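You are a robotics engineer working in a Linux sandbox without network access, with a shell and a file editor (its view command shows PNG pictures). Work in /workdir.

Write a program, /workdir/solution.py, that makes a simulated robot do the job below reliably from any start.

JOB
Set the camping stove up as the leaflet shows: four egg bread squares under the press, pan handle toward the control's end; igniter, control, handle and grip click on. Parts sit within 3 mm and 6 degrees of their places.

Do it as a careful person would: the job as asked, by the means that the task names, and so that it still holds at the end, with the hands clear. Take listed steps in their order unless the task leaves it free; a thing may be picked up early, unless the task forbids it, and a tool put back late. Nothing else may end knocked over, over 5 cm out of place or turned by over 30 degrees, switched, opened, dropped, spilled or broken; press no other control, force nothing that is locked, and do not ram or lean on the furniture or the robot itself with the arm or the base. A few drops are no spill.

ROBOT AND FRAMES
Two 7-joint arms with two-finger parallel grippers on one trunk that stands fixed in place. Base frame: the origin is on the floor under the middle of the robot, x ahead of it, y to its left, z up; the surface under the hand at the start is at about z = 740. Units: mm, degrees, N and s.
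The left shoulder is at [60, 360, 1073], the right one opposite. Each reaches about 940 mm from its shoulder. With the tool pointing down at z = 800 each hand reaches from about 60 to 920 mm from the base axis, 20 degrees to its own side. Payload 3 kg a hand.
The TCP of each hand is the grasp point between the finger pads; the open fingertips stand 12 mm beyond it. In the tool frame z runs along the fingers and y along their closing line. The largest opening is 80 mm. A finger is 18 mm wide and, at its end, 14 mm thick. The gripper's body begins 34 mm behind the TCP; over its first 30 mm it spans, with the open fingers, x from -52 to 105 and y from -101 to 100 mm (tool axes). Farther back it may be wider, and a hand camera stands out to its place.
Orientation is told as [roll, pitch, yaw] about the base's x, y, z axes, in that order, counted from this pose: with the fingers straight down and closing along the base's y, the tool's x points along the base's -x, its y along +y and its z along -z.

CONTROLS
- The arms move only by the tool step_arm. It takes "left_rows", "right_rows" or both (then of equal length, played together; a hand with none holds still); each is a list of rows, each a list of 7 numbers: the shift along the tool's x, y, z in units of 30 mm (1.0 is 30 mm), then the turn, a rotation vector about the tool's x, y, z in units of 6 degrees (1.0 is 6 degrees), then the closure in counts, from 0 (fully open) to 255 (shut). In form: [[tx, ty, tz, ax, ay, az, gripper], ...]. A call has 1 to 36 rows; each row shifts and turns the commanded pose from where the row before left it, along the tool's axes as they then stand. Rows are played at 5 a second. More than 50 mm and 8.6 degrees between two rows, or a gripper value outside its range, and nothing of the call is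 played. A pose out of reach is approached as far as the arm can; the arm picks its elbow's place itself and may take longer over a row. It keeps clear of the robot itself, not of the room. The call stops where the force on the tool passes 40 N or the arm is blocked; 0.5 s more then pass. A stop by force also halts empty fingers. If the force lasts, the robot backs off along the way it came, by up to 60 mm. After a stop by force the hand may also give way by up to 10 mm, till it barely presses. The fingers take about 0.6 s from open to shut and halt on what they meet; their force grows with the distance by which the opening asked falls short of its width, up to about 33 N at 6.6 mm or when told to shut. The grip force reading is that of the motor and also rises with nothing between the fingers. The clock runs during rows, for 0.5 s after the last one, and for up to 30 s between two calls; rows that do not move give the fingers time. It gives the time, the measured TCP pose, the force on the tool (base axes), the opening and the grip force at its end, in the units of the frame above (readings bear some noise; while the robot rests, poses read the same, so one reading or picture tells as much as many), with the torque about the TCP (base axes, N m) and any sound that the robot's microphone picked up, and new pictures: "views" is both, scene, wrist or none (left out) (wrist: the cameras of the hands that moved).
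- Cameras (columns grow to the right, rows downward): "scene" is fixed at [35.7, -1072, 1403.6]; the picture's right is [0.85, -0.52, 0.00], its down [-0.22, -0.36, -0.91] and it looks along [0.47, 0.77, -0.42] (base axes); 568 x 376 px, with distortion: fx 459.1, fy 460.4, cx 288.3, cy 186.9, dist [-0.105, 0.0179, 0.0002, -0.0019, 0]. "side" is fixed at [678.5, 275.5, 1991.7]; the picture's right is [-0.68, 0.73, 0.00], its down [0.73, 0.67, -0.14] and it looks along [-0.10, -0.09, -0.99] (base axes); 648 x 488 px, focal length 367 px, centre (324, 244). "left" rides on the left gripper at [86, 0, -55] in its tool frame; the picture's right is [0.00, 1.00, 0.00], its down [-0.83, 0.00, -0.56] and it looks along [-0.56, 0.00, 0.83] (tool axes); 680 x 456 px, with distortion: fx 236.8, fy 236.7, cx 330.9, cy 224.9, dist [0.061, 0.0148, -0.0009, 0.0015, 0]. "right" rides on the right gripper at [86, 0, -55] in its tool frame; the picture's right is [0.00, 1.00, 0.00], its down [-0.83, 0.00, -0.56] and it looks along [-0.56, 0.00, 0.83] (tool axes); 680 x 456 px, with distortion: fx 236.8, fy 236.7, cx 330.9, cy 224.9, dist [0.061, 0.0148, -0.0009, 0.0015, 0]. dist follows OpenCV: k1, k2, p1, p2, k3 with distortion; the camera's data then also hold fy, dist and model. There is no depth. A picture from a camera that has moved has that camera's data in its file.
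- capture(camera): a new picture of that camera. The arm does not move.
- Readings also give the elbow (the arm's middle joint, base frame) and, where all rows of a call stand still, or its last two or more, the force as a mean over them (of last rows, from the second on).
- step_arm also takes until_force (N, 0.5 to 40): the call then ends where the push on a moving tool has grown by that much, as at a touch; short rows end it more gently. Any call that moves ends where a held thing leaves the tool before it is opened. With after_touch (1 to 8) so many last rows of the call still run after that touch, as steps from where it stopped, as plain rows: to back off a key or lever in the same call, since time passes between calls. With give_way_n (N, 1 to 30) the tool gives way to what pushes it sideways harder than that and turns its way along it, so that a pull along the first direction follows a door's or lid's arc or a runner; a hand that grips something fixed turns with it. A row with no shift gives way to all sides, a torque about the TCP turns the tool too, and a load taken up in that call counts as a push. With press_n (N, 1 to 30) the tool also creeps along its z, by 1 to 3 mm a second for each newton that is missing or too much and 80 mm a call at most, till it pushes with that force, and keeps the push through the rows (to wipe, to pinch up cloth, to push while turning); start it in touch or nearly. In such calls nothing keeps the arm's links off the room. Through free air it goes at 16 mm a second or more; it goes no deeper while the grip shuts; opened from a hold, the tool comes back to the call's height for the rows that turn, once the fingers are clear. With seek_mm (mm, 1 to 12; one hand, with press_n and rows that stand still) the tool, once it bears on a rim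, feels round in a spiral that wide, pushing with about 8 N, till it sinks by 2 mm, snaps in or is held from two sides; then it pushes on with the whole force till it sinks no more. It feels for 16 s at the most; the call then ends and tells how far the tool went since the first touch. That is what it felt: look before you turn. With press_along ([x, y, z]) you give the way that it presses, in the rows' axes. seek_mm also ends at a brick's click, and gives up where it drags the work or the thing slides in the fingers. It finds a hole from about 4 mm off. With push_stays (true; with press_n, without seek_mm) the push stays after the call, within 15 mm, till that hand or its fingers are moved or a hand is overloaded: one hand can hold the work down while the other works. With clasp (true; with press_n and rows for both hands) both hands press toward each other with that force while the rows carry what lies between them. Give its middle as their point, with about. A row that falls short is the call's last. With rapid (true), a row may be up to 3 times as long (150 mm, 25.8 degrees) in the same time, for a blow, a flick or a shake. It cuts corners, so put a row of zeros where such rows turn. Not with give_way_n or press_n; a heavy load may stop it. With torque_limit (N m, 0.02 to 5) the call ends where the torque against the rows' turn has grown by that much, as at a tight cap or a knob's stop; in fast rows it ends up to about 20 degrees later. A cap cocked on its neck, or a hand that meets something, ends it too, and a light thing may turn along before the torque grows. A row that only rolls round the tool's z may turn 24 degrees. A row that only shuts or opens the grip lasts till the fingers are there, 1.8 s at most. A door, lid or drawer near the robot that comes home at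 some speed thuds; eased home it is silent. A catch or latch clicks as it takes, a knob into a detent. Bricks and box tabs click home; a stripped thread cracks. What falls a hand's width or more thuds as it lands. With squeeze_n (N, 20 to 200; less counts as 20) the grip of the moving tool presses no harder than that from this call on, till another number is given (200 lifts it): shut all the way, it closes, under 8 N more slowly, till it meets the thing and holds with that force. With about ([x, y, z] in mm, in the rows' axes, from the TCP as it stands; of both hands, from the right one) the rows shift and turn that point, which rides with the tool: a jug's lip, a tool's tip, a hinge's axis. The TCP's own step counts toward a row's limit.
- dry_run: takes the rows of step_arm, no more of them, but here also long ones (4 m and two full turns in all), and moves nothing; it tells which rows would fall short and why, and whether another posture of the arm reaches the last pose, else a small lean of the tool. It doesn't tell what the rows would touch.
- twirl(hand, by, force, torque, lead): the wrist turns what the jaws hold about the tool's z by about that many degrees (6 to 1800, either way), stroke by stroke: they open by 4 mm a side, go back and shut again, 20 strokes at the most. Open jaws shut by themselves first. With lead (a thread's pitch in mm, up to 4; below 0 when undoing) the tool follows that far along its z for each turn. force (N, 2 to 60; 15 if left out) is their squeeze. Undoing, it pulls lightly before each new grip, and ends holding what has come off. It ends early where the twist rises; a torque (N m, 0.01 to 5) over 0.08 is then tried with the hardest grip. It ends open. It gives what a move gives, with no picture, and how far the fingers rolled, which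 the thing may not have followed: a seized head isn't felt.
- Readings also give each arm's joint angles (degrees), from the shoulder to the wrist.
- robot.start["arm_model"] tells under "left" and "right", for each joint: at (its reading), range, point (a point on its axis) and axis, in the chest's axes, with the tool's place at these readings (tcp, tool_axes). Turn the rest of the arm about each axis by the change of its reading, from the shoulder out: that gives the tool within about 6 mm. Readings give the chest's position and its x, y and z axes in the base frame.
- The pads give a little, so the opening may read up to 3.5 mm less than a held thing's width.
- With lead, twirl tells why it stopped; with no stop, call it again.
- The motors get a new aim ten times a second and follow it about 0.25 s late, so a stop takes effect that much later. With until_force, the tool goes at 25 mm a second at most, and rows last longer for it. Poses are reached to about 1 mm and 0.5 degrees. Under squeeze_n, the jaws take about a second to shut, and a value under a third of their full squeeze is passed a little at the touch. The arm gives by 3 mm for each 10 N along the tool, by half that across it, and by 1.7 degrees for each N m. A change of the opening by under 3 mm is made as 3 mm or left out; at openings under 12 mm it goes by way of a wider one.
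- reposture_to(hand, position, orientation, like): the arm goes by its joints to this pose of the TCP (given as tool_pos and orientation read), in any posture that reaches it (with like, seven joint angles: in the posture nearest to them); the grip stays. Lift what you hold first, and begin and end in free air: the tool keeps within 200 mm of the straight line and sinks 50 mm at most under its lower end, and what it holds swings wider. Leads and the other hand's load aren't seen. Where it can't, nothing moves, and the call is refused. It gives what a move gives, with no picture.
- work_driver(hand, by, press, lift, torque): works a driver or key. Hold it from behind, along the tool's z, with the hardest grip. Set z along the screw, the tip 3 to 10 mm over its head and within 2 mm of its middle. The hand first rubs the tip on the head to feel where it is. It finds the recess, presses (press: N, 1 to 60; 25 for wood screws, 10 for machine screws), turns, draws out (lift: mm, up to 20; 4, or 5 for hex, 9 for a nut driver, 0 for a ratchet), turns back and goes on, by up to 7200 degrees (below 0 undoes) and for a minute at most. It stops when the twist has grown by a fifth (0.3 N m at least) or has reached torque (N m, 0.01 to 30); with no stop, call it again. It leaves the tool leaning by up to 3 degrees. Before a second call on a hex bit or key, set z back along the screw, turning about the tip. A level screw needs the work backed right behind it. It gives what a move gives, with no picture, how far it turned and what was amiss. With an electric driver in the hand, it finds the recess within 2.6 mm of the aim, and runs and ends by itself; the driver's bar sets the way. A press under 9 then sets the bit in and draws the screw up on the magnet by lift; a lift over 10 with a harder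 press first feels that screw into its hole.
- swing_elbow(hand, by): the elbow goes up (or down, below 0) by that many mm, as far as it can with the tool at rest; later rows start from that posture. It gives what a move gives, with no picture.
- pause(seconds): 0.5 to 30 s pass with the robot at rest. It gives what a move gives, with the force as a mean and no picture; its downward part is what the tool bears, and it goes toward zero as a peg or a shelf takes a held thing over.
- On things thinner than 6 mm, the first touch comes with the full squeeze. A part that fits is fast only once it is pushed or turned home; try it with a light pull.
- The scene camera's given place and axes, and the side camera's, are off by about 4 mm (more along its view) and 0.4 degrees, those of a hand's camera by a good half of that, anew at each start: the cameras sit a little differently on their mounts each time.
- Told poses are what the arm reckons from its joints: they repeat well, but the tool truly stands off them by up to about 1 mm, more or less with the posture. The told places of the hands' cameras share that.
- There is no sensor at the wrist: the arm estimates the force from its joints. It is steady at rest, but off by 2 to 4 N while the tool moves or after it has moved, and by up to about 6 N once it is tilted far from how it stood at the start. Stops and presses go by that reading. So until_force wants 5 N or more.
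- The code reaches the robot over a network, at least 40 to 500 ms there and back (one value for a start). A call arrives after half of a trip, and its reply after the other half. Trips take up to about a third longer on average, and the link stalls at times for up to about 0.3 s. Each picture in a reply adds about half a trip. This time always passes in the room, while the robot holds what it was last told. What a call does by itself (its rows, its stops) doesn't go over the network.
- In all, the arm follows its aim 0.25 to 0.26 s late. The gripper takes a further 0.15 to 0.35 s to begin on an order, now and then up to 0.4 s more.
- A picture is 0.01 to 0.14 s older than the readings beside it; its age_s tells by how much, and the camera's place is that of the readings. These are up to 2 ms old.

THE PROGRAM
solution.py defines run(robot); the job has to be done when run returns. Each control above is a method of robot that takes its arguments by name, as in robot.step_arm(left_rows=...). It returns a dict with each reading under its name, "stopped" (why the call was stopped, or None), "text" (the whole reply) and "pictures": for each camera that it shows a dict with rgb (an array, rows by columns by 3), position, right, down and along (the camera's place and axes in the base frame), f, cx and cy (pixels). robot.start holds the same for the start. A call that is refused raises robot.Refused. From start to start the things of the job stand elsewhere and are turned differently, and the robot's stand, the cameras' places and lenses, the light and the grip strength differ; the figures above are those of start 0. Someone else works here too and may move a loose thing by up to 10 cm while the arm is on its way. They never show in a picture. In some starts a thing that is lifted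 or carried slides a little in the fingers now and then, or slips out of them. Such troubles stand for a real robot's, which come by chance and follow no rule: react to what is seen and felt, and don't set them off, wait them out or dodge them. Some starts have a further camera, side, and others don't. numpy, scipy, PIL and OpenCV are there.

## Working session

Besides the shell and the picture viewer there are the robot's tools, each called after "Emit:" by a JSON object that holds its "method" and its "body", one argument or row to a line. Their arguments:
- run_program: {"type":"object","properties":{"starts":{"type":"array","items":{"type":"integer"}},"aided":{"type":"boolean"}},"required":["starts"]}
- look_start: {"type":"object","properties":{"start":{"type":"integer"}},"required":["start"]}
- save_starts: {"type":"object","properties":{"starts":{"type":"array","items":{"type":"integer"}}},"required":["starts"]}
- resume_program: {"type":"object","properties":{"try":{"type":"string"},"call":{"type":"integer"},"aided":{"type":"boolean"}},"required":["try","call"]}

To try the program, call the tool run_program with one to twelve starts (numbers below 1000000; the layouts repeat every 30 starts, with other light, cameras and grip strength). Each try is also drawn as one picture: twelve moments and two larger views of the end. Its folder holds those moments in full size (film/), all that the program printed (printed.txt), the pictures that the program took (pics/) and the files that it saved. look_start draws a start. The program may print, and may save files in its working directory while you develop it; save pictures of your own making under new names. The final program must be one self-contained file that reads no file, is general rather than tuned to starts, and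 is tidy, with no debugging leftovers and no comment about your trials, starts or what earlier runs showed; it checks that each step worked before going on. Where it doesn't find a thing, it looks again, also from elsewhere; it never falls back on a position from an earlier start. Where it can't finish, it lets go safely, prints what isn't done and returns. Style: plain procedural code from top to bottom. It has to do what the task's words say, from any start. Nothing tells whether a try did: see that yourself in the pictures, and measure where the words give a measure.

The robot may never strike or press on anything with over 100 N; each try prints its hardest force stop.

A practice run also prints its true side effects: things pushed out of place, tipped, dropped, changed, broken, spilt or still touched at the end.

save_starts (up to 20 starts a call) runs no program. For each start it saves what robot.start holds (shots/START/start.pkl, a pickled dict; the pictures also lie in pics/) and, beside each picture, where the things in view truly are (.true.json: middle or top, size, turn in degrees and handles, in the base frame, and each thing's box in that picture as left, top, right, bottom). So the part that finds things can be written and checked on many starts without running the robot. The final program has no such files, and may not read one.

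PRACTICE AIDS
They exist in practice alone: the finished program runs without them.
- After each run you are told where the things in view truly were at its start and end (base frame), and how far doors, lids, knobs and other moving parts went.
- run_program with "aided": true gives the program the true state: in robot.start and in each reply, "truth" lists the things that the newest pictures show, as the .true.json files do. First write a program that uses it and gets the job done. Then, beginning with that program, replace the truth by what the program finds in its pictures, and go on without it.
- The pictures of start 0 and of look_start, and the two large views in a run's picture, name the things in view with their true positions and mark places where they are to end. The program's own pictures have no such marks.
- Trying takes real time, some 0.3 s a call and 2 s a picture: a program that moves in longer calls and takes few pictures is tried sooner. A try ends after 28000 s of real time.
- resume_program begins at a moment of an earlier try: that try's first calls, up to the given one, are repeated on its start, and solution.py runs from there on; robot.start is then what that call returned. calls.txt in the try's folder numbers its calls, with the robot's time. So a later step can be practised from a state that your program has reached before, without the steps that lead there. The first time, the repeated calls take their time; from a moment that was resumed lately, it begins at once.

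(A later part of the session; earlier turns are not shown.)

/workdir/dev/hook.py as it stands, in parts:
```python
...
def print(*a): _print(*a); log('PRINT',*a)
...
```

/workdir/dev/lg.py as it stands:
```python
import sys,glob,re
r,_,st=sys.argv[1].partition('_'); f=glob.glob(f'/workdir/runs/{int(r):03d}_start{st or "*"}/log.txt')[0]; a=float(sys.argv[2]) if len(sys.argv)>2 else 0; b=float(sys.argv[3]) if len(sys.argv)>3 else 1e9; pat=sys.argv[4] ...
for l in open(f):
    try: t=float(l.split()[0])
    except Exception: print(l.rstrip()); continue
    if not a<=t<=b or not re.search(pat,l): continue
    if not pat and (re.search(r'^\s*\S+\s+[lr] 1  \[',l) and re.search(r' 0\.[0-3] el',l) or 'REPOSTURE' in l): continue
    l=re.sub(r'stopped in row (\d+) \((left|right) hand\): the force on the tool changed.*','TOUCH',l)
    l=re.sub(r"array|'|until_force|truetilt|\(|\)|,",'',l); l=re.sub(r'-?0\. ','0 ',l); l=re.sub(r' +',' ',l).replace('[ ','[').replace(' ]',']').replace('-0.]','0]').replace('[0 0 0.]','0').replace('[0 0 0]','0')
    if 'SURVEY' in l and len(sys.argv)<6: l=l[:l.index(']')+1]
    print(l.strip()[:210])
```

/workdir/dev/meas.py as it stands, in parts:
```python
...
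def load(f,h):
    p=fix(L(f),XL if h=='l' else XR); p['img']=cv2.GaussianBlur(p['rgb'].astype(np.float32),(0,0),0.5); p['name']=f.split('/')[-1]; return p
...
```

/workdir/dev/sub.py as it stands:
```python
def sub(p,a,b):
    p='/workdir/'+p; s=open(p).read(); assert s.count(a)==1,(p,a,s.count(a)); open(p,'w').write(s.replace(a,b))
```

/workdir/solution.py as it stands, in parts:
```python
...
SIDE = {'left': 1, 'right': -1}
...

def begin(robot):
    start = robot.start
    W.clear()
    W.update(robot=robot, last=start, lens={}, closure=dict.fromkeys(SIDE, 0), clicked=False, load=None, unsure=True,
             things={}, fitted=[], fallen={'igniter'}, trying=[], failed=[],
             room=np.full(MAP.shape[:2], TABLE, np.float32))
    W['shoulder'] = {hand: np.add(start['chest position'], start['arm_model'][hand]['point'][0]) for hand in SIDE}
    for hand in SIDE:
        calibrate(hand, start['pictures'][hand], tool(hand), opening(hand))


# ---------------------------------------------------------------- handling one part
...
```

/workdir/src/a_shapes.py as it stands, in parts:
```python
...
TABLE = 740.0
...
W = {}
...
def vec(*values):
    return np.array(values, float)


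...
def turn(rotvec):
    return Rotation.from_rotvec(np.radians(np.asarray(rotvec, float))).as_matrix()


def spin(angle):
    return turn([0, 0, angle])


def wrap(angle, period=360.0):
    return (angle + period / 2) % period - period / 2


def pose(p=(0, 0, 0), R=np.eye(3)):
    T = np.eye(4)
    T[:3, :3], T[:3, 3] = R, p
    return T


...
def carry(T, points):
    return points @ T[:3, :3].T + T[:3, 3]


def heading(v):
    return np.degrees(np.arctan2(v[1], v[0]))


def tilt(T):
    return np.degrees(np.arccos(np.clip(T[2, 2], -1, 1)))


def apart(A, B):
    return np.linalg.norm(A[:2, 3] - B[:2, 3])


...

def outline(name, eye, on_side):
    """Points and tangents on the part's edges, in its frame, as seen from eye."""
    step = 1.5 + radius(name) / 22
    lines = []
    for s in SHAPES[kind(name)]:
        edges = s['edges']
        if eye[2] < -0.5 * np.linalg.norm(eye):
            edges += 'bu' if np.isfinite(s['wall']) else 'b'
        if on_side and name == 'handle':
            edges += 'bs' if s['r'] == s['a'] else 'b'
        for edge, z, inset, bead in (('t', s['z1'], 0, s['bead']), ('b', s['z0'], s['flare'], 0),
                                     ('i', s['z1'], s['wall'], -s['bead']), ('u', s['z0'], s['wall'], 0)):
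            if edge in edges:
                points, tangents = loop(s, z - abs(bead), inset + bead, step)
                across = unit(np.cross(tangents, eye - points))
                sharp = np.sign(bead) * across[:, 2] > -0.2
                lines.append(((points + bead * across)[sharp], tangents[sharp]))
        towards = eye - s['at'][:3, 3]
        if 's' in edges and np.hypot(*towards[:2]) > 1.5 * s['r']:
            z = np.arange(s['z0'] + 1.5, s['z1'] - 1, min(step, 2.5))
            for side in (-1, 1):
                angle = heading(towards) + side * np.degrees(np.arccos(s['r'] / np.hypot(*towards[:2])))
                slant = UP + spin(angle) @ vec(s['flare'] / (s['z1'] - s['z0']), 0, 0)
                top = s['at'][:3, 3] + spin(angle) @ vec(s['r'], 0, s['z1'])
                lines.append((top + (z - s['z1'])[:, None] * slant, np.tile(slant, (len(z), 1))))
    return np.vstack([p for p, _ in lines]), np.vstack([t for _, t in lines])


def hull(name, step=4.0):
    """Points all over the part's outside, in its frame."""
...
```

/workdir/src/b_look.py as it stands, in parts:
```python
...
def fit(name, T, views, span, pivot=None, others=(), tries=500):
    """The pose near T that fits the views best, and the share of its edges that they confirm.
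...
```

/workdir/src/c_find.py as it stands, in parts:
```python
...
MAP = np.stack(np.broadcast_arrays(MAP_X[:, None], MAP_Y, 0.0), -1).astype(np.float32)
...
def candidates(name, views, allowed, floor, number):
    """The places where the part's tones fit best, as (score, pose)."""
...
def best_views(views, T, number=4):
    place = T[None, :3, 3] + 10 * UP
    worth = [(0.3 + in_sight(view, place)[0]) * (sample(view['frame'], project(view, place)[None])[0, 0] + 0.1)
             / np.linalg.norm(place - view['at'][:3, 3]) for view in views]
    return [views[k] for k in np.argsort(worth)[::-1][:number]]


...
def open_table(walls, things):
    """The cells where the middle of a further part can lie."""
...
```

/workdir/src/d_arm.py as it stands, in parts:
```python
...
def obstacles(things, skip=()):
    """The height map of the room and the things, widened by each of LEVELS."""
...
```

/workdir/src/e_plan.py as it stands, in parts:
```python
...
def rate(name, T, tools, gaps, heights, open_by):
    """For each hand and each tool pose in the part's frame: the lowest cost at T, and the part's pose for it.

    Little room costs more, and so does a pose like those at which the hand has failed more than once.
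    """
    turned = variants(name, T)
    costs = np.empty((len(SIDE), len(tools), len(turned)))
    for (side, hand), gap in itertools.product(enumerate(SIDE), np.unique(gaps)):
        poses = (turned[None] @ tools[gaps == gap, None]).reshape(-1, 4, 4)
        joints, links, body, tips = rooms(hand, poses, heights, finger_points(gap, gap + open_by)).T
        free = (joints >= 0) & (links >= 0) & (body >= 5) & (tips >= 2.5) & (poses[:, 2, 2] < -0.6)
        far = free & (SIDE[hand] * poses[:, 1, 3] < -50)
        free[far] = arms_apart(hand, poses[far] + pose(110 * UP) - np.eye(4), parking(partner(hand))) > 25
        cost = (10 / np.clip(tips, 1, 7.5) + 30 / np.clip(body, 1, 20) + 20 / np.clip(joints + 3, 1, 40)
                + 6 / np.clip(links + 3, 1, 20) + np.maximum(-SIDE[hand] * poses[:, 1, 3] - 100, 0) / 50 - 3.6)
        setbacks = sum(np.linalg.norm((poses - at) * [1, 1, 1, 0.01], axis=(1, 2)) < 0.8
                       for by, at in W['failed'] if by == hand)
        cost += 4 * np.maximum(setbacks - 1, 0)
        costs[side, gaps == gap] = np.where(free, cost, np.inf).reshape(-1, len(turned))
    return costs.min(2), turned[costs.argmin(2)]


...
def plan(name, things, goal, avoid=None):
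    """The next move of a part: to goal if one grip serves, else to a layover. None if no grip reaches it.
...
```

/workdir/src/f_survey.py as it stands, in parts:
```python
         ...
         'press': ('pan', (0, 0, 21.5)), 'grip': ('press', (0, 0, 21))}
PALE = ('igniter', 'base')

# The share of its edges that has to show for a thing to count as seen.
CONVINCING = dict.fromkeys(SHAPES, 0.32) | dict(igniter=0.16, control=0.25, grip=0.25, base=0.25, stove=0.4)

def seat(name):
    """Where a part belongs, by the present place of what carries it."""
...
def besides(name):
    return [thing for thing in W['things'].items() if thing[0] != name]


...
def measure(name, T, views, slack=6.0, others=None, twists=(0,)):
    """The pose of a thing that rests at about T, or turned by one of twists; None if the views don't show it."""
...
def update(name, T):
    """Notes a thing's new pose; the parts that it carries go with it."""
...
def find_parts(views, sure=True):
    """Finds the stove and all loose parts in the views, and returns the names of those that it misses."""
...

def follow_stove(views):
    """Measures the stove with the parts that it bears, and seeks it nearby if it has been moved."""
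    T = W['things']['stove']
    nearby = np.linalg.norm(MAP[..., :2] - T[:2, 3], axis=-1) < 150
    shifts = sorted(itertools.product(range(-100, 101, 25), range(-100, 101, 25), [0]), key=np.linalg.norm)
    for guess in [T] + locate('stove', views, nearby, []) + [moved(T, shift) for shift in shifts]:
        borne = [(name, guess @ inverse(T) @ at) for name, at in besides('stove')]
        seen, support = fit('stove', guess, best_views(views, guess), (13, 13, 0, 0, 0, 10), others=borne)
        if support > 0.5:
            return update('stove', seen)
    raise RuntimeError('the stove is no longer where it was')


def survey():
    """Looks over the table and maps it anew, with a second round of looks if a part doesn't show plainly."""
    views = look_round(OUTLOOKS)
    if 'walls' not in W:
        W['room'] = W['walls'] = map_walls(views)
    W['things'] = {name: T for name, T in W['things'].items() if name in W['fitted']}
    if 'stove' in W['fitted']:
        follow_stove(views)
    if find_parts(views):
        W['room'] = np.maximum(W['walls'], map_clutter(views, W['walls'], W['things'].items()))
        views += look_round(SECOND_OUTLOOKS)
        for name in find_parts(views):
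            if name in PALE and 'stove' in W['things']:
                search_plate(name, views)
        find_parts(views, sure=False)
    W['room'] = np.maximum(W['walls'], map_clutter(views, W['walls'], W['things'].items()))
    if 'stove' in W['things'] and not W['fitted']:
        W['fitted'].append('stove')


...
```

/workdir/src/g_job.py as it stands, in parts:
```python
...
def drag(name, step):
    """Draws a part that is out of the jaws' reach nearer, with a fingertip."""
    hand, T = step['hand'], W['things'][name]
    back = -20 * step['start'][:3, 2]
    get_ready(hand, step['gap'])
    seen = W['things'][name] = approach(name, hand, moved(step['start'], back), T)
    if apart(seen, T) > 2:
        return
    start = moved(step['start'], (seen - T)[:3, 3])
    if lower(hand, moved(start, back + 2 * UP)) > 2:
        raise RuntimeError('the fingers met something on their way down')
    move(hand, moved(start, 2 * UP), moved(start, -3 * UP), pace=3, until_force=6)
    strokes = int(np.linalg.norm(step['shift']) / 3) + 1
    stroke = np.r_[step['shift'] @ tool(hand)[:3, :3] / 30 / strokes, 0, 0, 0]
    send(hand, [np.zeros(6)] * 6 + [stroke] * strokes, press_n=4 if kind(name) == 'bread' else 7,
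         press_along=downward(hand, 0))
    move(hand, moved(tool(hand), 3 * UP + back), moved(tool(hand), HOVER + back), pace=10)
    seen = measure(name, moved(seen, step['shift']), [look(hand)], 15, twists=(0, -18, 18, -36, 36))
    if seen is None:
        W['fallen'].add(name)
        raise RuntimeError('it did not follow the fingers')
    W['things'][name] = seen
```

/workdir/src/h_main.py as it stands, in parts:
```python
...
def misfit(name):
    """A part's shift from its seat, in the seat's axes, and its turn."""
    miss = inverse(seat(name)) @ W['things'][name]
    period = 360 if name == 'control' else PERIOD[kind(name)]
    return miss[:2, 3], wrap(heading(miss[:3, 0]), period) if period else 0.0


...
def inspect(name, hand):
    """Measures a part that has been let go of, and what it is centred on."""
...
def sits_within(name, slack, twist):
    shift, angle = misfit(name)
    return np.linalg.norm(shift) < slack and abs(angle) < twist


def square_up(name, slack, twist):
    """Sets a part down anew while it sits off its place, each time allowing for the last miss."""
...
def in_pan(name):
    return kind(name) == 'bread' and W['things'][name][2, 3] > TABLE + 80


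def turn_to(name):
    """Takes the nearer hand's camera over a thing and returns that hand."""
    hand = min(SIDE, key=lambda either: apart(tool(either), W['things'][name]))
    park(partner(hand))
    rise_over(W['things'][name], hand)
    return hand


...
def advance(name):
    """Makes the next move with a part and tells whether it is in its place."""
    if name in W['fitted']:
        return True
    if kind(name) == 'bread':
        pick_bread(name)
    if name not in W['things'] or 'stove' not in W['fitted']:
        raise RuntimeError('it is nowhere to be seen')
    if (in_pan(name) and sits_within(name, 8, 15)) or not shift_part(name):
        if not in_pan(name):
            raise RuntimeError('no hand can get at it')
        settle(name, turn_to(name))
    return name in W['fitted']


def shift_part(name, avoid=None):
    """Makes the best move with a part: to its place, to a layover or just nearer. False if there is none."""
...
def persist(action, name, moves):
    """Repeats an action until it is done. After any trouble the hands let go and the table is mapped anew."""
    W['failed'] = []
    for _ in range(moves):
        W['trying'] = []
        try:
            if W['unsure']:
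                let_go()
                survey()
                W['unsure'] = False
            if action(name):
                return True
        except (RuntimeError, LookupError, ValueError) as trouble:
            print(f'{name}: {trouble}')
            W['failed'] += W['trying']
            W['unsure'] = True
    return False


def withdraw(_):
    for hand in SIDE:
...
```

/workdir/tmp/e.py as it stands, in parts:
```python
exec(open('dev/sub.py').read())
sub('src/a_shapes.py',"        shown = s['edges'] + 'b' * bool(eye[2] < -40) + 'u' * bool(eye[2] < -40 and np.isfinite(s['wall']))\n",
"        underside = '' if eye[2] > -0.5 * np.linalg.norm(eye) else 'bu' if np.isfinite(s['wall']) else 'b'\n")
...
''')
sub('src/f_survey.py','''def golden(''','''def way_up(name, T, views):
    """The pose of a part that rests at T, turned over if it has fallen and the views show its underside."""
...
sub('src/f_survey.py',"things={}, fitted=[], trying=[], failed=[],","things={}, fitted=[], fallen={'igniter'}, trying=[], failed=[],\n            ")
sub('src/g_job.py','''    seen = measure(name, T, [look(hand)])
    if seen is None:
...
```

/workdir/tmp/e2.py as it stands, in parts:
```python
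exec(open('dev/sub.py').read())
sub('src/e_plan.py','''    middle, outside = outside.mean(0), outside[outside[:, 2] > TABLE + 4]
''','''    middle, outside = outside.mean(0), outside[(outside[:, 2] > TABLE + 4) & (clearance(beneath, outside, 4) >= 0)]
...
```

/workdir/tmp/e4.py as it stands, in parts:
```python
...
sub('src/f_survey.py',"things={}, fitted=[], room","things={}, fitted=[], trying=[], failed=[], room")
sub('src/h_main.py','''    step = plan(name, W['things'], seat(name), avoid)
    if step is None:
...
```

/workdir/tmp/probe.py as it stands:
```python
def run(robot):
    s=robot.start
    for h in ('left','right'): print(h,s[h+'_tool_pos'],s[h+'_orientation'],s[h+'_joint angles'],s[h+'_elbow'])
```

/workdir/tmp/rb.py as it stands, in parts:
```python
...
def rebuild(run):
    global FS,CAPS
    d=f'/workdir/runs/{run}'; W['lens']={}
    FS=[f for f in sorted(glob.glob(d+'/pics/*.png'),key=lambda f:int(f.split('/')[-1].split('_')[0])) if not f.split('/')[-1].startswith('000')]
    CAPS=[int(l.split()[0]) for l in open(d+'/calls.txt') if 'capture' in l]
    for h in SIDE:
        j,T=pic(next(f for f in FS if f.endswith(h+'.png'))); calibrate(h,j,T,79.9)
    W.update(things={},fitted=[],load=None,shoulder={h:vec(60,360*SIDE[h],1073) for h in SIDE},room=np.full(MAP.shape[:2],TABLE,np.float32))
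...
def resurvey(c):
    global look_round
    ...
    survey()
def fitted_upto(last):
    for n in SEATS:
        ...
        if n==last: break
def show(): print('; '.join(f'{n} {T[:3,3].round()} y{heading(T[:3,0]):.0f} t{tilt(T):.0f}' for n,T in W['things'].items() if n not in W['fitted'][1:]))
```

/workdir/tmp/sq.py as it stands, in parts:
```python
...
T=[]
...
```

View /workdir/tmp/a.png

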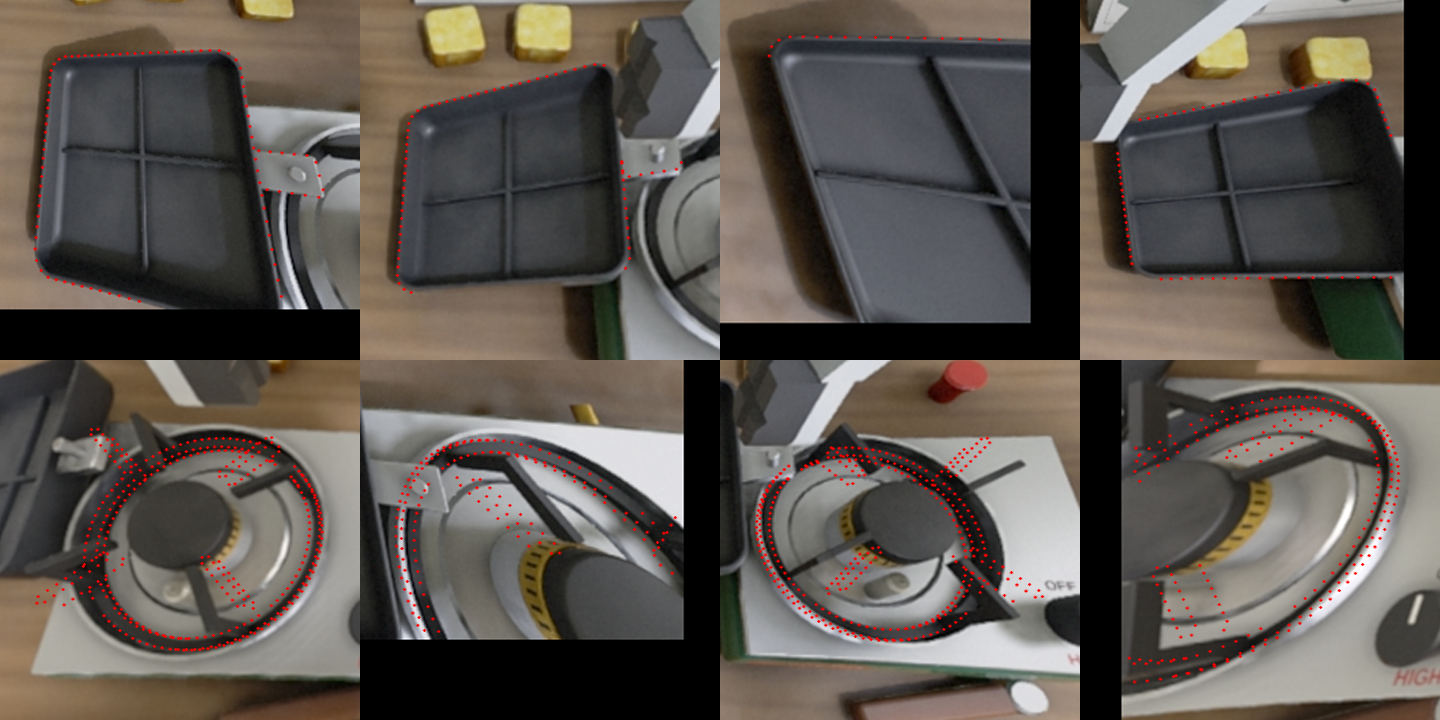

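```bash
cd /workdir; cat > tmp/e3.py <<'E'
exec(open('dev/sub.py').read())
sub('src/a_shapes.py','''def outline(name, eye, on_side):''','''def leans(T):
    return 4 < tilt(T) < 45


def outline(name, eye, on_side):''')
sub('src/f_survey.py','''PALE = ('igniter', 'base')
''','''PALE = ('igniter', 'base')
WIDE = ('bowl', 'stand', 'pan', 'press')
TWISTS = (0, -18, 18, -36, 36)
''')
sub('src/f_survey.py','''def follow_stove(views):''','''def search_aslant(name, views):
    """Seeks a wide part that has fallen at any height and slant, since it may lean on something."""
    others, level = besides(name), W['things'].get(name)
    best, best_support = None, 0.4
    if level is not None:
        best_support = max(fit(name, level, best_views(views, level), (2, 2, 0, 0, 0, 0), others=others)[1] + 0.12, 0.4)
    allowed = open_table(W['walls'], [thing for thing in others if thing[0] not in W['fitted']]) & (MAP[..., 0] > 300)
    for floor in TABLE + vec(25, 65, 110):
        for (_, T), way in itertools.product(candidates(name, views, allowed, floor, 2), range(0, 360, 60)):
            near, guess = best_views(views, T), pose(T[:3, 3], turn(15 * spin(way)[0]) @ T[:3, :3])
            guess, _ = fit(name, guess, near, (25, 25, 22, 16, 16, 12), others=others, tries=3000)
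            guess, support = fit(name, guess, near, (8, 8, 8, 5, 5, 5), others=others)
            if support > best_support and TABLE - 4 < carry(guess, hull(name))[:, 2].min() < guess[2, 3] - 4:
                best, best_support = guess, support
    if best is not None and leans(best):
        W['things'][name] = best


def follow_top(views):
    """Notes where the part fitted last sits now, if a bump has plainly shifted it."""
    name = W['fitted'][-1]
    T = W['things'][name]
    seen = measure(name, T, best_views(views, T), 10, twists=TWISTS) if name in WIDE else None
    if seen is not None and (apart(seen, T) > 4 or abs(wrap(heading(seen[:3, 0]) - heading(T[:3, 0]), 90)) > 6):
        update(name, seen)


def follow_stove(views):''')
sub('src/f_survey.py','''        follow_stove(views)
''','''        follow_stove(views)
        follow_top(views)
''')
sub('src/f_survey.py','''        find_parts(views, sure=False)
''','''        find_parts(views, sure=False)
    for name in WIDE:
        if name in W['fallen'] and name not in W['fitted']:
            search_aslant(name, views)
''')
sub('src/g_job.py','twists=(0, -18, 18, -36, 36))','twists=TWISTS)')
sub('src/e_plan.py','''        free = (joints >= 0) & (links >= 0) & (body >= 5) & (tips >= 2.5) & (poses[:, 2, 2] < -0.6)
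''','''        free = (joints >= 0) & (links >= 0) & (body >= 5) & (tips >= 2.5)
        free &= (poses[:, 2, 2] < -0.6) & (np.abs(poses[:, 2, 1]) < 0.33)
''')
sub('src/h_main.py','''    if (in_pan(name) and sits_within(name, 8, 15)) or not shift_part(name):
''','''    top = W['fitted'][-1]
    if name in WIDE and leans(W['things'][name]) and shift_part(name, obstacles({})):
        return False
    if top in WIDE and not sits_within(top, 3, 6):
        inspect(top, turn_to(top))
        square_up(top, 2, 3)
    elif (in_pan(name) and sits_within(name, 8, 15)) or not shift_part(name):
''')
sub('src/h_main.py','''    W['failed'] = []
    for _ in range(moves):''','''    W['failed'], troubles = [], []
    for _ in range(moves):''')
sub('src/h_main.py','''            W['unsure'] = True
    return False''','''            W['unsure'] = True
            troubles.append(str(trouble))
            if troubles[-6:] == 6 * troubles[-1:]:
                break
    return False''')
E
python3 tmp/e3.py; cat > tmp/t72.py <<'E'
exec(open('tmp/rb.py').read())
rebuild('054_start72'); W.update(pickle.load(open('tmp/054_start72.pkl','rb')))
t=time.time(); resurvey(232); show(); print(time.time()-t, misfit('stand'))
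s=plan('pan',W['things'],seat('pan'),obstacles({})); print(s); print(s['source']@s['take'])
E
python3 tmp/t72.py & 
for r in 47 66 69; do ls -d runs/*start$r; cat runs/05[0-9]_start$r/printed.txt; python3 tmp/sq.py $(basename $(ls -d runs/05[0-9]_start$r | tail -1)) 0 1; done; wait; grep -n "def rebuild" -r tmp/*.py | head -3; ls tmp/*.py -t | head -8
```

```text
runs/053_start47
stand: it is no longer in the hand
The stove is set up.
surveys at calls [('5', '8.8'), ('258', '535.9')]
runs/054_start66
handle: it is no longer in the hand
press: it is no longer in the hand
The stove is set up.
surveys at calls [('5', '7.4'), ('280', '491.8'), ('581', '989.5')]
runs/054_start69
press: it is no longer in the hand
The stove is set up.
surveys at calls [('5', '8.4'), ('471', '846.4')]
stove [ 583. -149.  740.] y-92 t0; press [898. 246. 740.] y74 t0; bread 1 [808.  73. 740.] y10 t0; bread 2 [811.  -7. 740.] y-4 t0; bread 3 [ 790. -108.  740.] y-5 t0; bread 4 [ 550. -295.  740.] y7 t0; grip [ 758. -266.  740.] y0 t0; handle [ 478. -235.  740.] y100 t0; pan [636.  33. 769.] y-93 t23
35.99312424659729 (array([ 2.48, -0.04]), np.float64(-17.142815928866657))
{'take': array([[-1.  ,  0.  ,  0.  ,  0.  ],
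       [ 0.  ,  0.99, -0.16, 78.47],
       [ 0.  , -0.16, -0.99, 19.96],
       [ 0.  ,  0.  ,  0.  ,  1.  ]]), 'hold': array([[-1.  ,  0.  ,  0.  ,  0.  ],
       [ 0.  ,  0.99, -0.16, 78.47],
       [ 0.  , -0.16, -0.99, 19.96],
       [ 0.  ,  0.  ,  0.  ,  1.  ]]), 'gap': 3, 'fits': True, 'price': 0.0, 'hand': 'left', 'source': array([[ -0.04,   1.  ,   0.01, 636.05],
       [ -0.92,  -0.04,   0.39,  33.19],
       [  0.39,   0.01,   0.92, 768.67],
       [  0.  ,   0.  ,   0.  ,   1.  ]]), 'target': array([[ -0.87,   0.5 ,   0.  , 670.  ],
       [ -0.5 ,  -0.87,   0.  , 190.  ],
       [  0.  ,   0.  ,   1.  , 740.  ],
       [  0.  ,   0.  ,   0.  ,   1.  ]]), 'final': False, 'cost': np.float64(12.412999980706592)}
[[  0.04   0.99  -0.16 714.63]
 [  0.92  -0.1   -0.38  37.77]
 [ -0.39  -0.14  -0.91 787.67]
 [  0.     0.     0.     1.  ]]
tmp/rb.py:7:def rebuild(run):
tmp/t72.py
tmp/e3.py
tmp/t65.py
tmp/e2.py
tmp/e1.py
tmp/r1.py
tmp/rb.py
tmp/sq.py
```

```bash
cd /workdir; cat dev/hook.py | head -90; cat tmp/r1.py
```

```text
# ---- dev logging
import sys,pickle,time,traceback
np.set_printoptions(suppress=True,precision=1,linewidth=200)
_LOG=open('log.txt','w',buffering=1); _N=[0]
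_NAMES={'camping stove':'stove','drip bowl':'bowl','burner base':'base','flame ring':'ring','flame cover':'cover','pot stand':'stand','griddle pan':'pan','egg bread square':'bread','bread press':'press','igniter':'igniter','gas control':'control','griddle handle':'handle','press grip':'grip'}
_print=print
def print(*a): _print(*a); log('PRINT',*a)
def log(*a): _print(f"{W.get('last',{}).get('t',0):6.1f}",*a,file=_LOG)
def _true(name,T=None):
    tr=W['last'].get('truth') or []
    if isinstance(tr,dict): tr=tr['things']
    c=[t for t in tr if _NAMES.get(t['name'])==kind(name)]
    if not c: return ''
    if T is None: return str([(t['centre'],t['yaw'],t['tilt'],t['foot_top_z']) for t in c])
    m=carry(T,vec(*{'stove':(0,7,0),'pan':(16.5,0,0),'handle':(51.5,0,0),'igniter':(0,0,12)}.get(name,(0,0,0))))
    t=min(c,key=lambda t:np.linalg.norm(m[:2]-t['centre'][:2])); per=360 if name=='control' else PERIOD[kind(name)]
    return f"| err {m[:2]-t['centre'][:2]} z {T[2,3]-t['foot_top_z'][0]:.1f} yaw {wrap(heading(T[:3,0])-t['yaw'],per) if per else 0:.1f} truetilt {t['tilt']}"
def _p(T): return f"{T[:3,3]} y{heading(T[:3,0]):.1f} t{tilt(T):.1f}"
def _wrap(name,after):
    f=globals()[name]
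    def g(*a,**k):
        r=f(*a,**k); after(r,*a,**k); return r
    globals()[name]=g
_send=send
def send(hand,rows,**o):
    try: return _send(hand,rows,**o)
    finally:
        r=W['last']
        if o or r['stopped'] or r.get('heard') or len(rows)==1: log('   ',hand[0],len(rows),{k:v for k,v in o.items() if k!='press_along'} or '',r[hand+'_tool_pos'],'F',r[hand+'_force'],'gap',r[hand+'_finger_gap'],r[hand+'_grasp_force'],f"el{np.linalg.norm(r[hand+'_elbow']-posture(hand,tool(hand)[None])[2][0,-1]):.0f}",r.get('heard') or '',str(r['stopped'] or '')[:110])
def _look(v,hand):
    _N[0]+=1; v['n']=_N[0]; pickle.dump(dict({k:v[k] for k in('f','fy','cx','cy','dist','at','tool','hand')},jpg=cv2.imencode('.jpg',v['rgb'],[1,95])[1],gap=opening(hand),things=dict(W['things']),load=W['load'],truth=W['last'].get('truth')),open(f'v{_N[0]:03d}.pkl','wb'))
_wrap('look',_look)
def _fit(r,name,T,views,span,*a,**k):
    if not _SURV[0]: log('  fit',name,'v',[v.get('n') for v in views],f's={r[1]:.2f}','d',r[0][:3,3]-T[:3,3],Rotation.from_matrix(r[0][:3,:3]@T[:3,:3].T).as_rotvec(degrees=True),_true(name,r[0]))
_wrap('fit',_fit)
_wrap('inspect',lambda r,name,hand: log('MISFIT',name,*np.round(np.hstack(misfit(name)),1)))
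_cl=check_load
def check_load(view):
    ld=W['load']; before=ld['held'].copy(); log('  load',ld['name'],'prior',_true(ld['name'],view['tool']@before),'gap',opening(ld['hand'])); return _cl(view)
def _plan(r,name,things,*a,**k):
    if things is W['things']: log('PLAN',name,r and (r['hand'],'final' if r['final'] else 'layover',f"c{r['cost']:.1f}",'take',state_of(r['hand'],r['source']@r['take']),'put',r['target'] is not None and state_of(r['hand'],r['target']@r['hold'])))
_wrap('plan',_plan)
_wrap('plan_drag',lambda r,name,things: log('DRAG',name,r and (r['hand'],state_of(r['hand'],r['start']),r['shift'])))
_le=lift_elbow
def lift_elbow(hand):
    el=lambda: round(np.linalg.norm(W['last'][hand+'_elbow']-posture(hand,tool(hand)[None])[2][0,-1])); a=el(); y=W['last'][hand+'_elbow'][1]; j=W['last'][hand+'_joint angles'][2]; p=tool(hand); _le(hand)
    if a>35 or j!=W['last'][hand+'_joint angles'][2]: log('REPOSTURE',hand,a,el(),'j3',j,W['last'][hand+'_joint angles'][2],'moved',round(np.linalg.norm((tool(hand)-p)[:3,3]),1),'y',y,tool(hand)[:3,3].round(),W['last']['stopped'] or '')
_wrap('oriented',lambda r,n,T,vs: n=='igniter' and tilt(T)>45 and log('   pin','same' if r is T else 'FLIPPED',[(round(float(pin_contrast(v,r)),2),round(float(pin_contrast(v,r@pose(24*UP,turn([180,0,0])))),2)) for v in best_views(vs,T)]))
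_S=[0]
def _survey(r):
    _S[0]+=1
    log('SURVEY missing',[n for n in SEATS if n not in W['things']],'; '.join(f'{n} {T[:2,3].round()}' for n,T in W['things'].items() if n not in W['fitted'][1:]))
    pickle.dump({k:W[k] for k in('room','walls','things','fitted','lens','shoulder')},open(f'w{_N[0]:03d}.pkl','wb'))
_wrap('survey',_survey)
_sv=survey
def survey():
    if _S[0]>=MAX_SURVEYS: raise SystemError('too many surveys')
    _SURV[0]=1
    try: _sv()
    finally: _SURV[0]=0
_SURV=[0]
MAX_SURVEYS=4
if 'run' in globals():
    _run=run
    def run(robot):
        t0=time.time()
        try: _run(robot)
        except SystemError: print('gave up (dev limit)')
        except Exception: log(traceback.format_exc()); raise
        finally: log('END real',round(time.time()-t0),'cpu',round(time.process_time()))
def _judge():
    if not W['last'].get('truth'): return
    seen={}
    for cam in('scene','side'):
        try: tr=W['robot'].capture(camera=cam)['truth']
        except Exception: continue
        for t in (tr['things'] if isinstance(tr,dict) else tr):
            if t['name'] in _NAMES: seen[t['name'],tuple(t['centre'])]=t
    P=[]
    for t in seen.values():
        n=_NAMES[t['name']]; P.append((n,flat(*(vec(*t['centre'])-spin(t['yaw'])@{'stove':(0,7,0),'pan':(16.5,0,0),'handle':(51.5,0,0)}.get(n,(0,0,0))),t['yaw']),t['tilt']))
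    S=next(T for n,T,_ in P if n=='stove'); Z=dict(bowl=805,base=813,ring=825,cover=833,stand=824,pan=864,bread=861,press=887,igniter=814,control=809,handle=878,grip=905); out=[]
    for n,T,ti in P:
        if n=='stove': continue
        m=inverse(S)@T; xy=m[:2,3]-dict(igniter=(-30,-40),control=(88,-55),handle=(70,0)).get(n,(-30,0))
        if n=='bread': xy=abs(xy)-37.6
        per=360 if n=='control' else PERIOD[n]; a=wrap(heading(m[:3,0]),per) if per else 0
        out.append(f"{n} {np.hypot(*xy):.1f}"+(f"/{a:.0f}" if per else '')+(f" dz{T[2,3]-Z[n]:.0f}" if abs(T[2,3]-Z[n])>1 else '')+(f" tilt{ti}" if ti>1 else ''))
    print('TRUE MISFIT',', '.join(out))
if 'run' in globals():
exec(open('tmp/rb.py').read())
for run,c0,c,last,name in (('054_start65',5,502,'press','grip'),('054_start72',6,232,'stand','pan')):
    rebuild(run); W.pop('walls',None); resurvey(c0); fitted_upto(last); W['fallen'].add(name); resurvey(c); show()
    pickle.dump({k:W[k] for k in W},open(f'tmp/{run}.pkl','wb'))
```

```bash
cd /workdir; cat dev/build.py; sed -n '497,503p' runs/054_start65/calls.txt; cat > tmp/mk.py <<'E'
import pickle,numpy as np
out="WORLDS={\n"
for k,run in ((72,'054_start72'),(65,'054_start65')):
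    w=pickle.load(open(f'tmp/{run}.pkl','rb'))
    out+=f"{k}:dict(lens={ {h:T.tolist() for h,T in w['lens'].items()} },fitted={w['fitted']},fallen={w['fallen']},things={ {n:w['things'][n].tolist() for n in w['fitted']} }),\n"
out+='''}
def begin(robot):
    start=robot.start; w=WORLDS[72 if start['t']<600 else 65]
    W.clear()
    W.update(robot=robot,last=start,lens={h:np.array(T) for h,T in w['lens'].items()},closure=dict.fromkeys(SIDE,0),clicked=False,load=None,unsure=True,
             things={n:np.array(T) for n,T in w['things'].items()},fitted=w['fitted'],fallen=w['fallen'],trying=[],failed=[],room=np.full(MAP.shape[:2],TABLE,np.float32))
    W['shoulder']={h:vec(60,360*SIDE[h],1073) for h in SIDE}
def make_way(_): return True
_rc=recheck
def recheck(name): return True if name in WORLDS[65]['things'] and W['robot'].start['t']>600 else _rc(name)
'''
open('tmp/probe.py','w').write(open('dev/hook.py').read().replace('MAX_SURVEYS=4','MAX_SURVEYS=5')+out)
E
python3 tmp/mk.py; python3 dev/build.py tmp/probe.py; python3 -c "import ast;ast.parse(open('solution.py').read())"
cat > tmp/t47.py <<'E'
exec(open('tmp/rb.py').read())
for run,c0,c,last,name in (('053_start47',5,258,'cover','stand'),('054_start66',5,581,'bread 4','press'),('054_start69',5,471,'bread 4','press')):
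    rebuild(run); W['fallen']={'igniter'}; W.pop('walls',None); resurvey(c0); fitted_upto(last); W['fallen'].add(name); 
    try: resurvey(c)
    except Exception as e: print('EXC',e)
    show(); print(misfit(last),flush=True)
E
nohup python3 tmp/t47.py > tmp/t47.out 2>&1 &
```

```text
import glob,sys
parts=[open(f).read().strip('\n') for f in sorted(glob.glob('/workdir/src/[a-z]_*.py'))]
text='\n\n\n'.join(parts)+'\n'
for extra in sys.argv[1:]: text+='\n\n'+open(extra).read()
open('/workdir/solution.py','w').write(text); compile(text,'solution.py','exec'); print(len(text.splitlines()),'lines')
497 978.9 s step_arm
498 981.5 s step_arm
499 983.5 s step_arm
500 986.0 s step_arm
501 988.2 s step_arm
502 988.6 s capture
503 991.5 s step_arm
2180 lines
```

Emit:
{"method": "resume_program", "body": {
  "try": "054_start72",
  "call": 231,
  "aided": true
}}

```text
start 72: the program ran to its end; ended at 1649 s after 482 calls; force stops 2, the hardest at 40 N; side effects: none; picture: runs/055_start72/film.png
truly, at the start (base frame, mm): camping stove middle [642.0, -40.0, 778.0], turned -90.0 degrees; drip bowl middle [590.0, 400.0, 747.0], turned 28.0 degrees; burner base middle [555.0, -328.0, 751.0], turned -101.0 degrees; flame ring middle [379.0, -231.0, 745.0], turned 21.0 degrees; flame cover middle [775.0, -402.0, 747.0], turned 91.0 degrees; pot stand middle [803.0, 435.0, 763.0], turned -6.0 degrees; griddle pan middle [649.0, 180.0, 756.0], turned 1.0 degrees; egg bread square middle [808.0, 74.0, 749.0], turned -79.0 degrees; egg bread square middle [811.0, -7.0, 749.0], turned -94.0 degrees; egg bread square middle [789.0, -108.0, 749.0], turned -95.0 degrees; egg bread square middle [569.0, -214.0, 749.0], turned 34.0 degrees; bread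 press middle [898.0, 246.0, 757.0], turned -16.0 degrees; igniter middle [708.0, -231.0, 747.0], turned 101.0 degrees; gas control middle [655.0, -226.0, 750.0], turned -122.0 degrees; griddle handle middle [475.0, -182.0, 748.0], turned 105.0 degrees; press grip middle [757.0, -265.0, 753.0], turned 153.0 degrees
truly, at the end (base frame, mm): camping stove middle [590.0, -149.0, 778.0], turned -92.0 degrees; drip bowl middle [584.0, -120.0, 805.0], turned -57.0 degrees; burner base middle [584.0, -120.0, 813.0], turned 157.0 degrees; flame ring middle [583.0, -120.0, 825.0], turned -43.0 degrees; pot stand middle [584.0, -120.0, 824.0], turned 88.0 degrees; griddle pan middle [584.0, -135.0, 864.0], turned -92.0 degrees; egg bread square middle [548.0, -81.0, 861.0], turned 88.0 degrees; egg bread square middle [545.0, -155.0, 861.0], turned -2.0 degrees; egg bread square middle [622.0, -82.0, 861.0], turned -92.0 degrees; egg bread square middle [549.0, -295.0, 749.0], turned 9.0 degrees; bread press middle [898.0, 246.0, 757.0], turned -16.0 degrees; gas control middle [525.0, -235.0, 809.0], turned -91.0 degrees; griddle handle middle [580.0, -270.0, 878.0], turned -92.0 degrees; press grip middle [757.0, -265.0, 753.0], turned 153.0 degrees
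handle: the left arm was stopped: stopped in row 7 (left hand): the arm was blocked (forearm on something outside); the commanded pose is now the measured one
handle: the left arm was stopped: stopped in row 2 (left hand): the force on the tool passed its limit at 40 N (the readings are from after the stop); the commanded pose is now the measured one
bread 4: no hand can get at it
bread 4: no hand can get at it
bread 4: no hand can get at it
bread 4: no hand can get at it
bread 4: no hand can get at it
bread 4: no hand can get at it
Not done: bread 4, press, grip
TRUE MISFIT bowl 1.2, base 1.2, ring 1.6, cover 3.0, stand 1.2/0, pan 0.6/0, bread 1.1/0, bread 0.2/0, bread 1.1/0, bread 140.0/11 dz-112, press 481.3/-14 dz-130, igniter 0.6, control 0.2/1, handle 1.2/0, grip 226.5 dz-152
```

```bash
cd /workdir; python3 dev/build.py; cat tmp/t47.out; python3 dev/lg.py 55_72 0 1700 'PLAN|PRINT|SURVEY|MISFIT|DRAG|stopped' | cut -c1-230
```

```text
2071 lines
stove [590.  72. 740.] y-91 t0; pan [642. 297. 740.] y177 t0; press [877. 369. 740.] y86 t0; stand [841. 560. 740.] y50 t0; bread 1 [800. 244. 740.] y26 t0; bread 2 [402. 377. 740.] y28 t0; bread 3 [796. 160. 740.] y74 t0; bread 4 [402. 236. 740.] y60 t0; grip [ 824. -245.  740.] y0 t0; handle [ 737. -140.  740.] y86 t0
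(array([0., 0.]), 0.0)
stove [629. 118. 740.] y-87 t0; press [789. 406. 740.] y-3 t0; grip [ 391. -113.  740.] y0 t0
(array([0., 0.]), np.float64(0.0))
stove [637.  16. 740.] y-90 t0; press [921. 260. 740.] y75 t0; grip [403. 100. 740.] y0 t0
(array([-0.,  0.]), np.float64(0.0))
587.7 SURVEY missing []
587.7 PLAN pan left layover c12.4 take [714.1 38.1 787.1 -22.5 10 -94.5] put [709.2 127. 760 7.8 4.5 -150]
631.7 PLAN pan left layover c12.4 take [711.8 32. 787.1 -22.2 10.7 -96.3] put [709.2 127. 760 7.8 4.5 -150]
654.8 l 8 {: 5} [710.6 127.3 761.5] F [-0.4 -0.8 -3.1] gap 3.0 32.9 el6 TOUCH
665.0 MISFIT stand 2.4 -1.0 -17.1
665.0 PLAN stand left final c0.1 take [632.7 -97.7 846. 0 0 -153.9] put [624.7 -82.2 846. 0 0 -136.8]
685.4 MISFIT stand 0.9 -0.0 0.1
685.4 PLAN pan left final c0.3 take [741. 237.3 760 -0.2 10.3 -59.7] put [588. -39.9 868.3 -8.8 5.3 -1.9]
717.4 l 8 {: 5} [588.1 -40.3 869.9] F [-1.2 0.3 -2.5] gap 3.0 33.2 el39 TOUCH
729.7 MISFIT pan -0.6 0.3 0.1
729.7 PLAN handle None
729.7 DRAG handle left [475. -166.4 771.4 12.2 -33.9 0] [-84.7 -30.5 0]
757.3 l 10 {: 6} [474.3 -166.6 774.8] F [-1.8 -0.7 -1.4] gap 0.0 25.7 el34 TOUCH
768.1 PLAN handle right layover c25.9 take [384. -167.3 756.4 -19.8 -3. 98.7] put [553.9 142.3 756.4 -10 -17.3 150]
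784.3 l 10 [394.1 214.5 1009.1] F [-1.0 -0.2 -1.3] gap 0.0 25.1 el45 stopped in row 7 left hand: the arm was blocked forearm on something outside; the commanded pose is now th
784.3 PRINT handle: the left arm was stopped: stopped in row 7 left hand: the arm was blocked forearm on something outside; the commanded pose is now the measured one
821.4 SURVEY missing []
821.4 PLAN handle right layover c27.2 take [382.4 -166.9 756.9 -29.6 -4.8 99.1] put [521. 142.5 756.9 -15. -26. 150]
871.5 r 8 {: 5} [521.4 142.7 756.9] F [0.0 0.0 -1.2] gap 21.3 32.9 el14 TOUCH
874.7 PLAN handle right final c1.1 take [603.9 93.9 754. 0 0 -30.6] put [580.9 -218.8 885.6 0 0 88.2]
945.5 l 5 [626.6 -80.5 866.7] F [-2.7 -0.5 1.0] gap 0.1 0.3 el14 stopped in row 2 left hand: the force on the tool passed its limit at 40 N the readings are from after the
945.5 PRINT handle: the left arm was stopped: stopped in row 2 left hand: the force on the tool passed its limit at 40 N the readings are from after the stop; the commanded pose is now the measured one
1000.9 SURVEY missing []
1017.4 MISFIT pan -0.8 1.4 0.1
1017.4 PLAN pan right final c0.1 take [663.7 -121.1 868.3 0.3 9. 88.2] put [662.3 -122. 868.3 0.3 9. 88.1]
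1047.3 MISFIT pan -1.3 0.3 -0.1
1047.3 PLAN bread 1 right final c8.3 take [799.1 -6. 758.5 -0.6 -10 -3.5] put [559.3 -80.5 870.4 0.3 10 178.1]
1047.3 PLAN bread 2 left final c1.7 take [807.4 74. 758.5 1.7 -9.9 9.7] put [548.3 -80.1 870.4 0.3 10 -181.9]
1047.3 PLAN bread 3 right final c2.4 take [789.2 -107.8 758.5 0.4 5. -4.6] put [548.1 -80.1 870.4 0.2 5. -1.9]
1047.3 PLAN bread 4 None
1047.3 PLAN bread 1 left final c1.7 take [807.4 74. 758.5 1.7 -9.9 9.7] put [548.3 -80.1 870.4 0.3 10 -181.9]
1102.3 MISFIT bread 1 4.8 0.2 -0.3
1116.8 MISFIT bread 1 0.2 0.7 -0.1
1116.8 PLAN bread 3 right final c2.2 take [789.2 -107.8 758.5 0.4 5. -4.6] put [623. -82.6 870.4 0.2 5. -1.9]
1116.8 PLAN bread 4 None
1116.8 PLAN bread 2 right final c5.6 take [799.1 -6. 758.5 -0.6 -10 -3.5] put [634.3 -83. 870.4 0.3 10 178.1]
1116.8 PLAN bread 2 right final c2.2 take [789.2 -107.8 758.5 0.4 5. -4.6] put [623. -82.6 870.4 0.2 5. -1.9]
1166.7 MISFIT bread 2 4.6 -0.9 -0.4
1179.7 MISFIT bread 2 -0.3 -0.6 -1.0
1179.7 PLAN bread 4 None
1179.7 PLAN bread 3 right final c7.2 take [799.1 -6. 758.5 -0.6 -10 -3.5] put [544.9 -166.5 870.4 10 -0.3 88.1]
1179.7 PLAN bread 3 right final c7.2 take [799.1 -6. 758.5 -0.6 -10 -3.5] put [544.9 -166.5 870.4 10 -0.3 88.1]
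1194.8 r 1 [799.4 -5.6 758.8] F [0.9 1.1 1.9] gap 47.2 0.9 el5 stopped in row 1 right hand: the held thing left the tool; the commanded pose is now the measured one
1214.0 r 9 {: 5} [549.2 -167.0 870.9] F [-1.0 0.4 2.3] gap 47.4 0.3 el28 TOUCH
1217.7 MISFIT bread 3 -0.5 4.5 0.0
1230.8 MISFIT bread 3 0.1 0.3 -0.9
1230.8 PLAN bread 4 None
1230.8 PLAN bread 4 None
1230.8 DRAG bread 4 None
1230.8 PRINT bread 4: no hand can get at it
1294.4 SURVEY missing []
1294.4 PLAN bread 4 None
1294.4 PLAN bread 4 None
1294.4 DRAG bread 4 None
1294.4 PRINT bread 4: no hand can get at it
1360.8 SURVEY missing []
1360.8 PLAN bread 4 None
1360.8 PLAN bread 4 None
1360.8 DRAG bread 4 None
1360.8 PRINT bread 4: no hand can get at it
1428.0 SURVEY missing []
1428.0 PLAN bread 4 None
1428.0 PLAN bread 4 None
1428.0 DRAG bread 4 None
1428.0 PRINT bread 4: no hand can get at it
1495.3 SURVEY missing []
1495.3 PLAN bread 4 None
1495.3 PLAN bread 4 None
1495.3 DRAG bread 4 None
1495.3 PRINT bread 4: no hand can get at it
1562.5 SURVEY missing []
1562.5 PLAN bread 4 None
1562.5 PLAN bread 4 None
1562.5 DRAG bread 4 None
1562.5 PRINT bread 4: no hand can get at it
1631.1 SURVEY missing []
1647.7 PRINT Not done: bread 4 press grip
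1647.7 PRINT TRUE MISFIT bowl 1.2 base 1.2 ring 1.6 cover 3.0 stand 1.2/0 pan 0.6/0 bread 1.1/0 bread 0.2/0 bread 1.1/0 bread 140.0/11 dz-112 press 481.3/-14 dz-130 igniter 0.6 control 0.2/1 handle 1.2/0 grip 2
```

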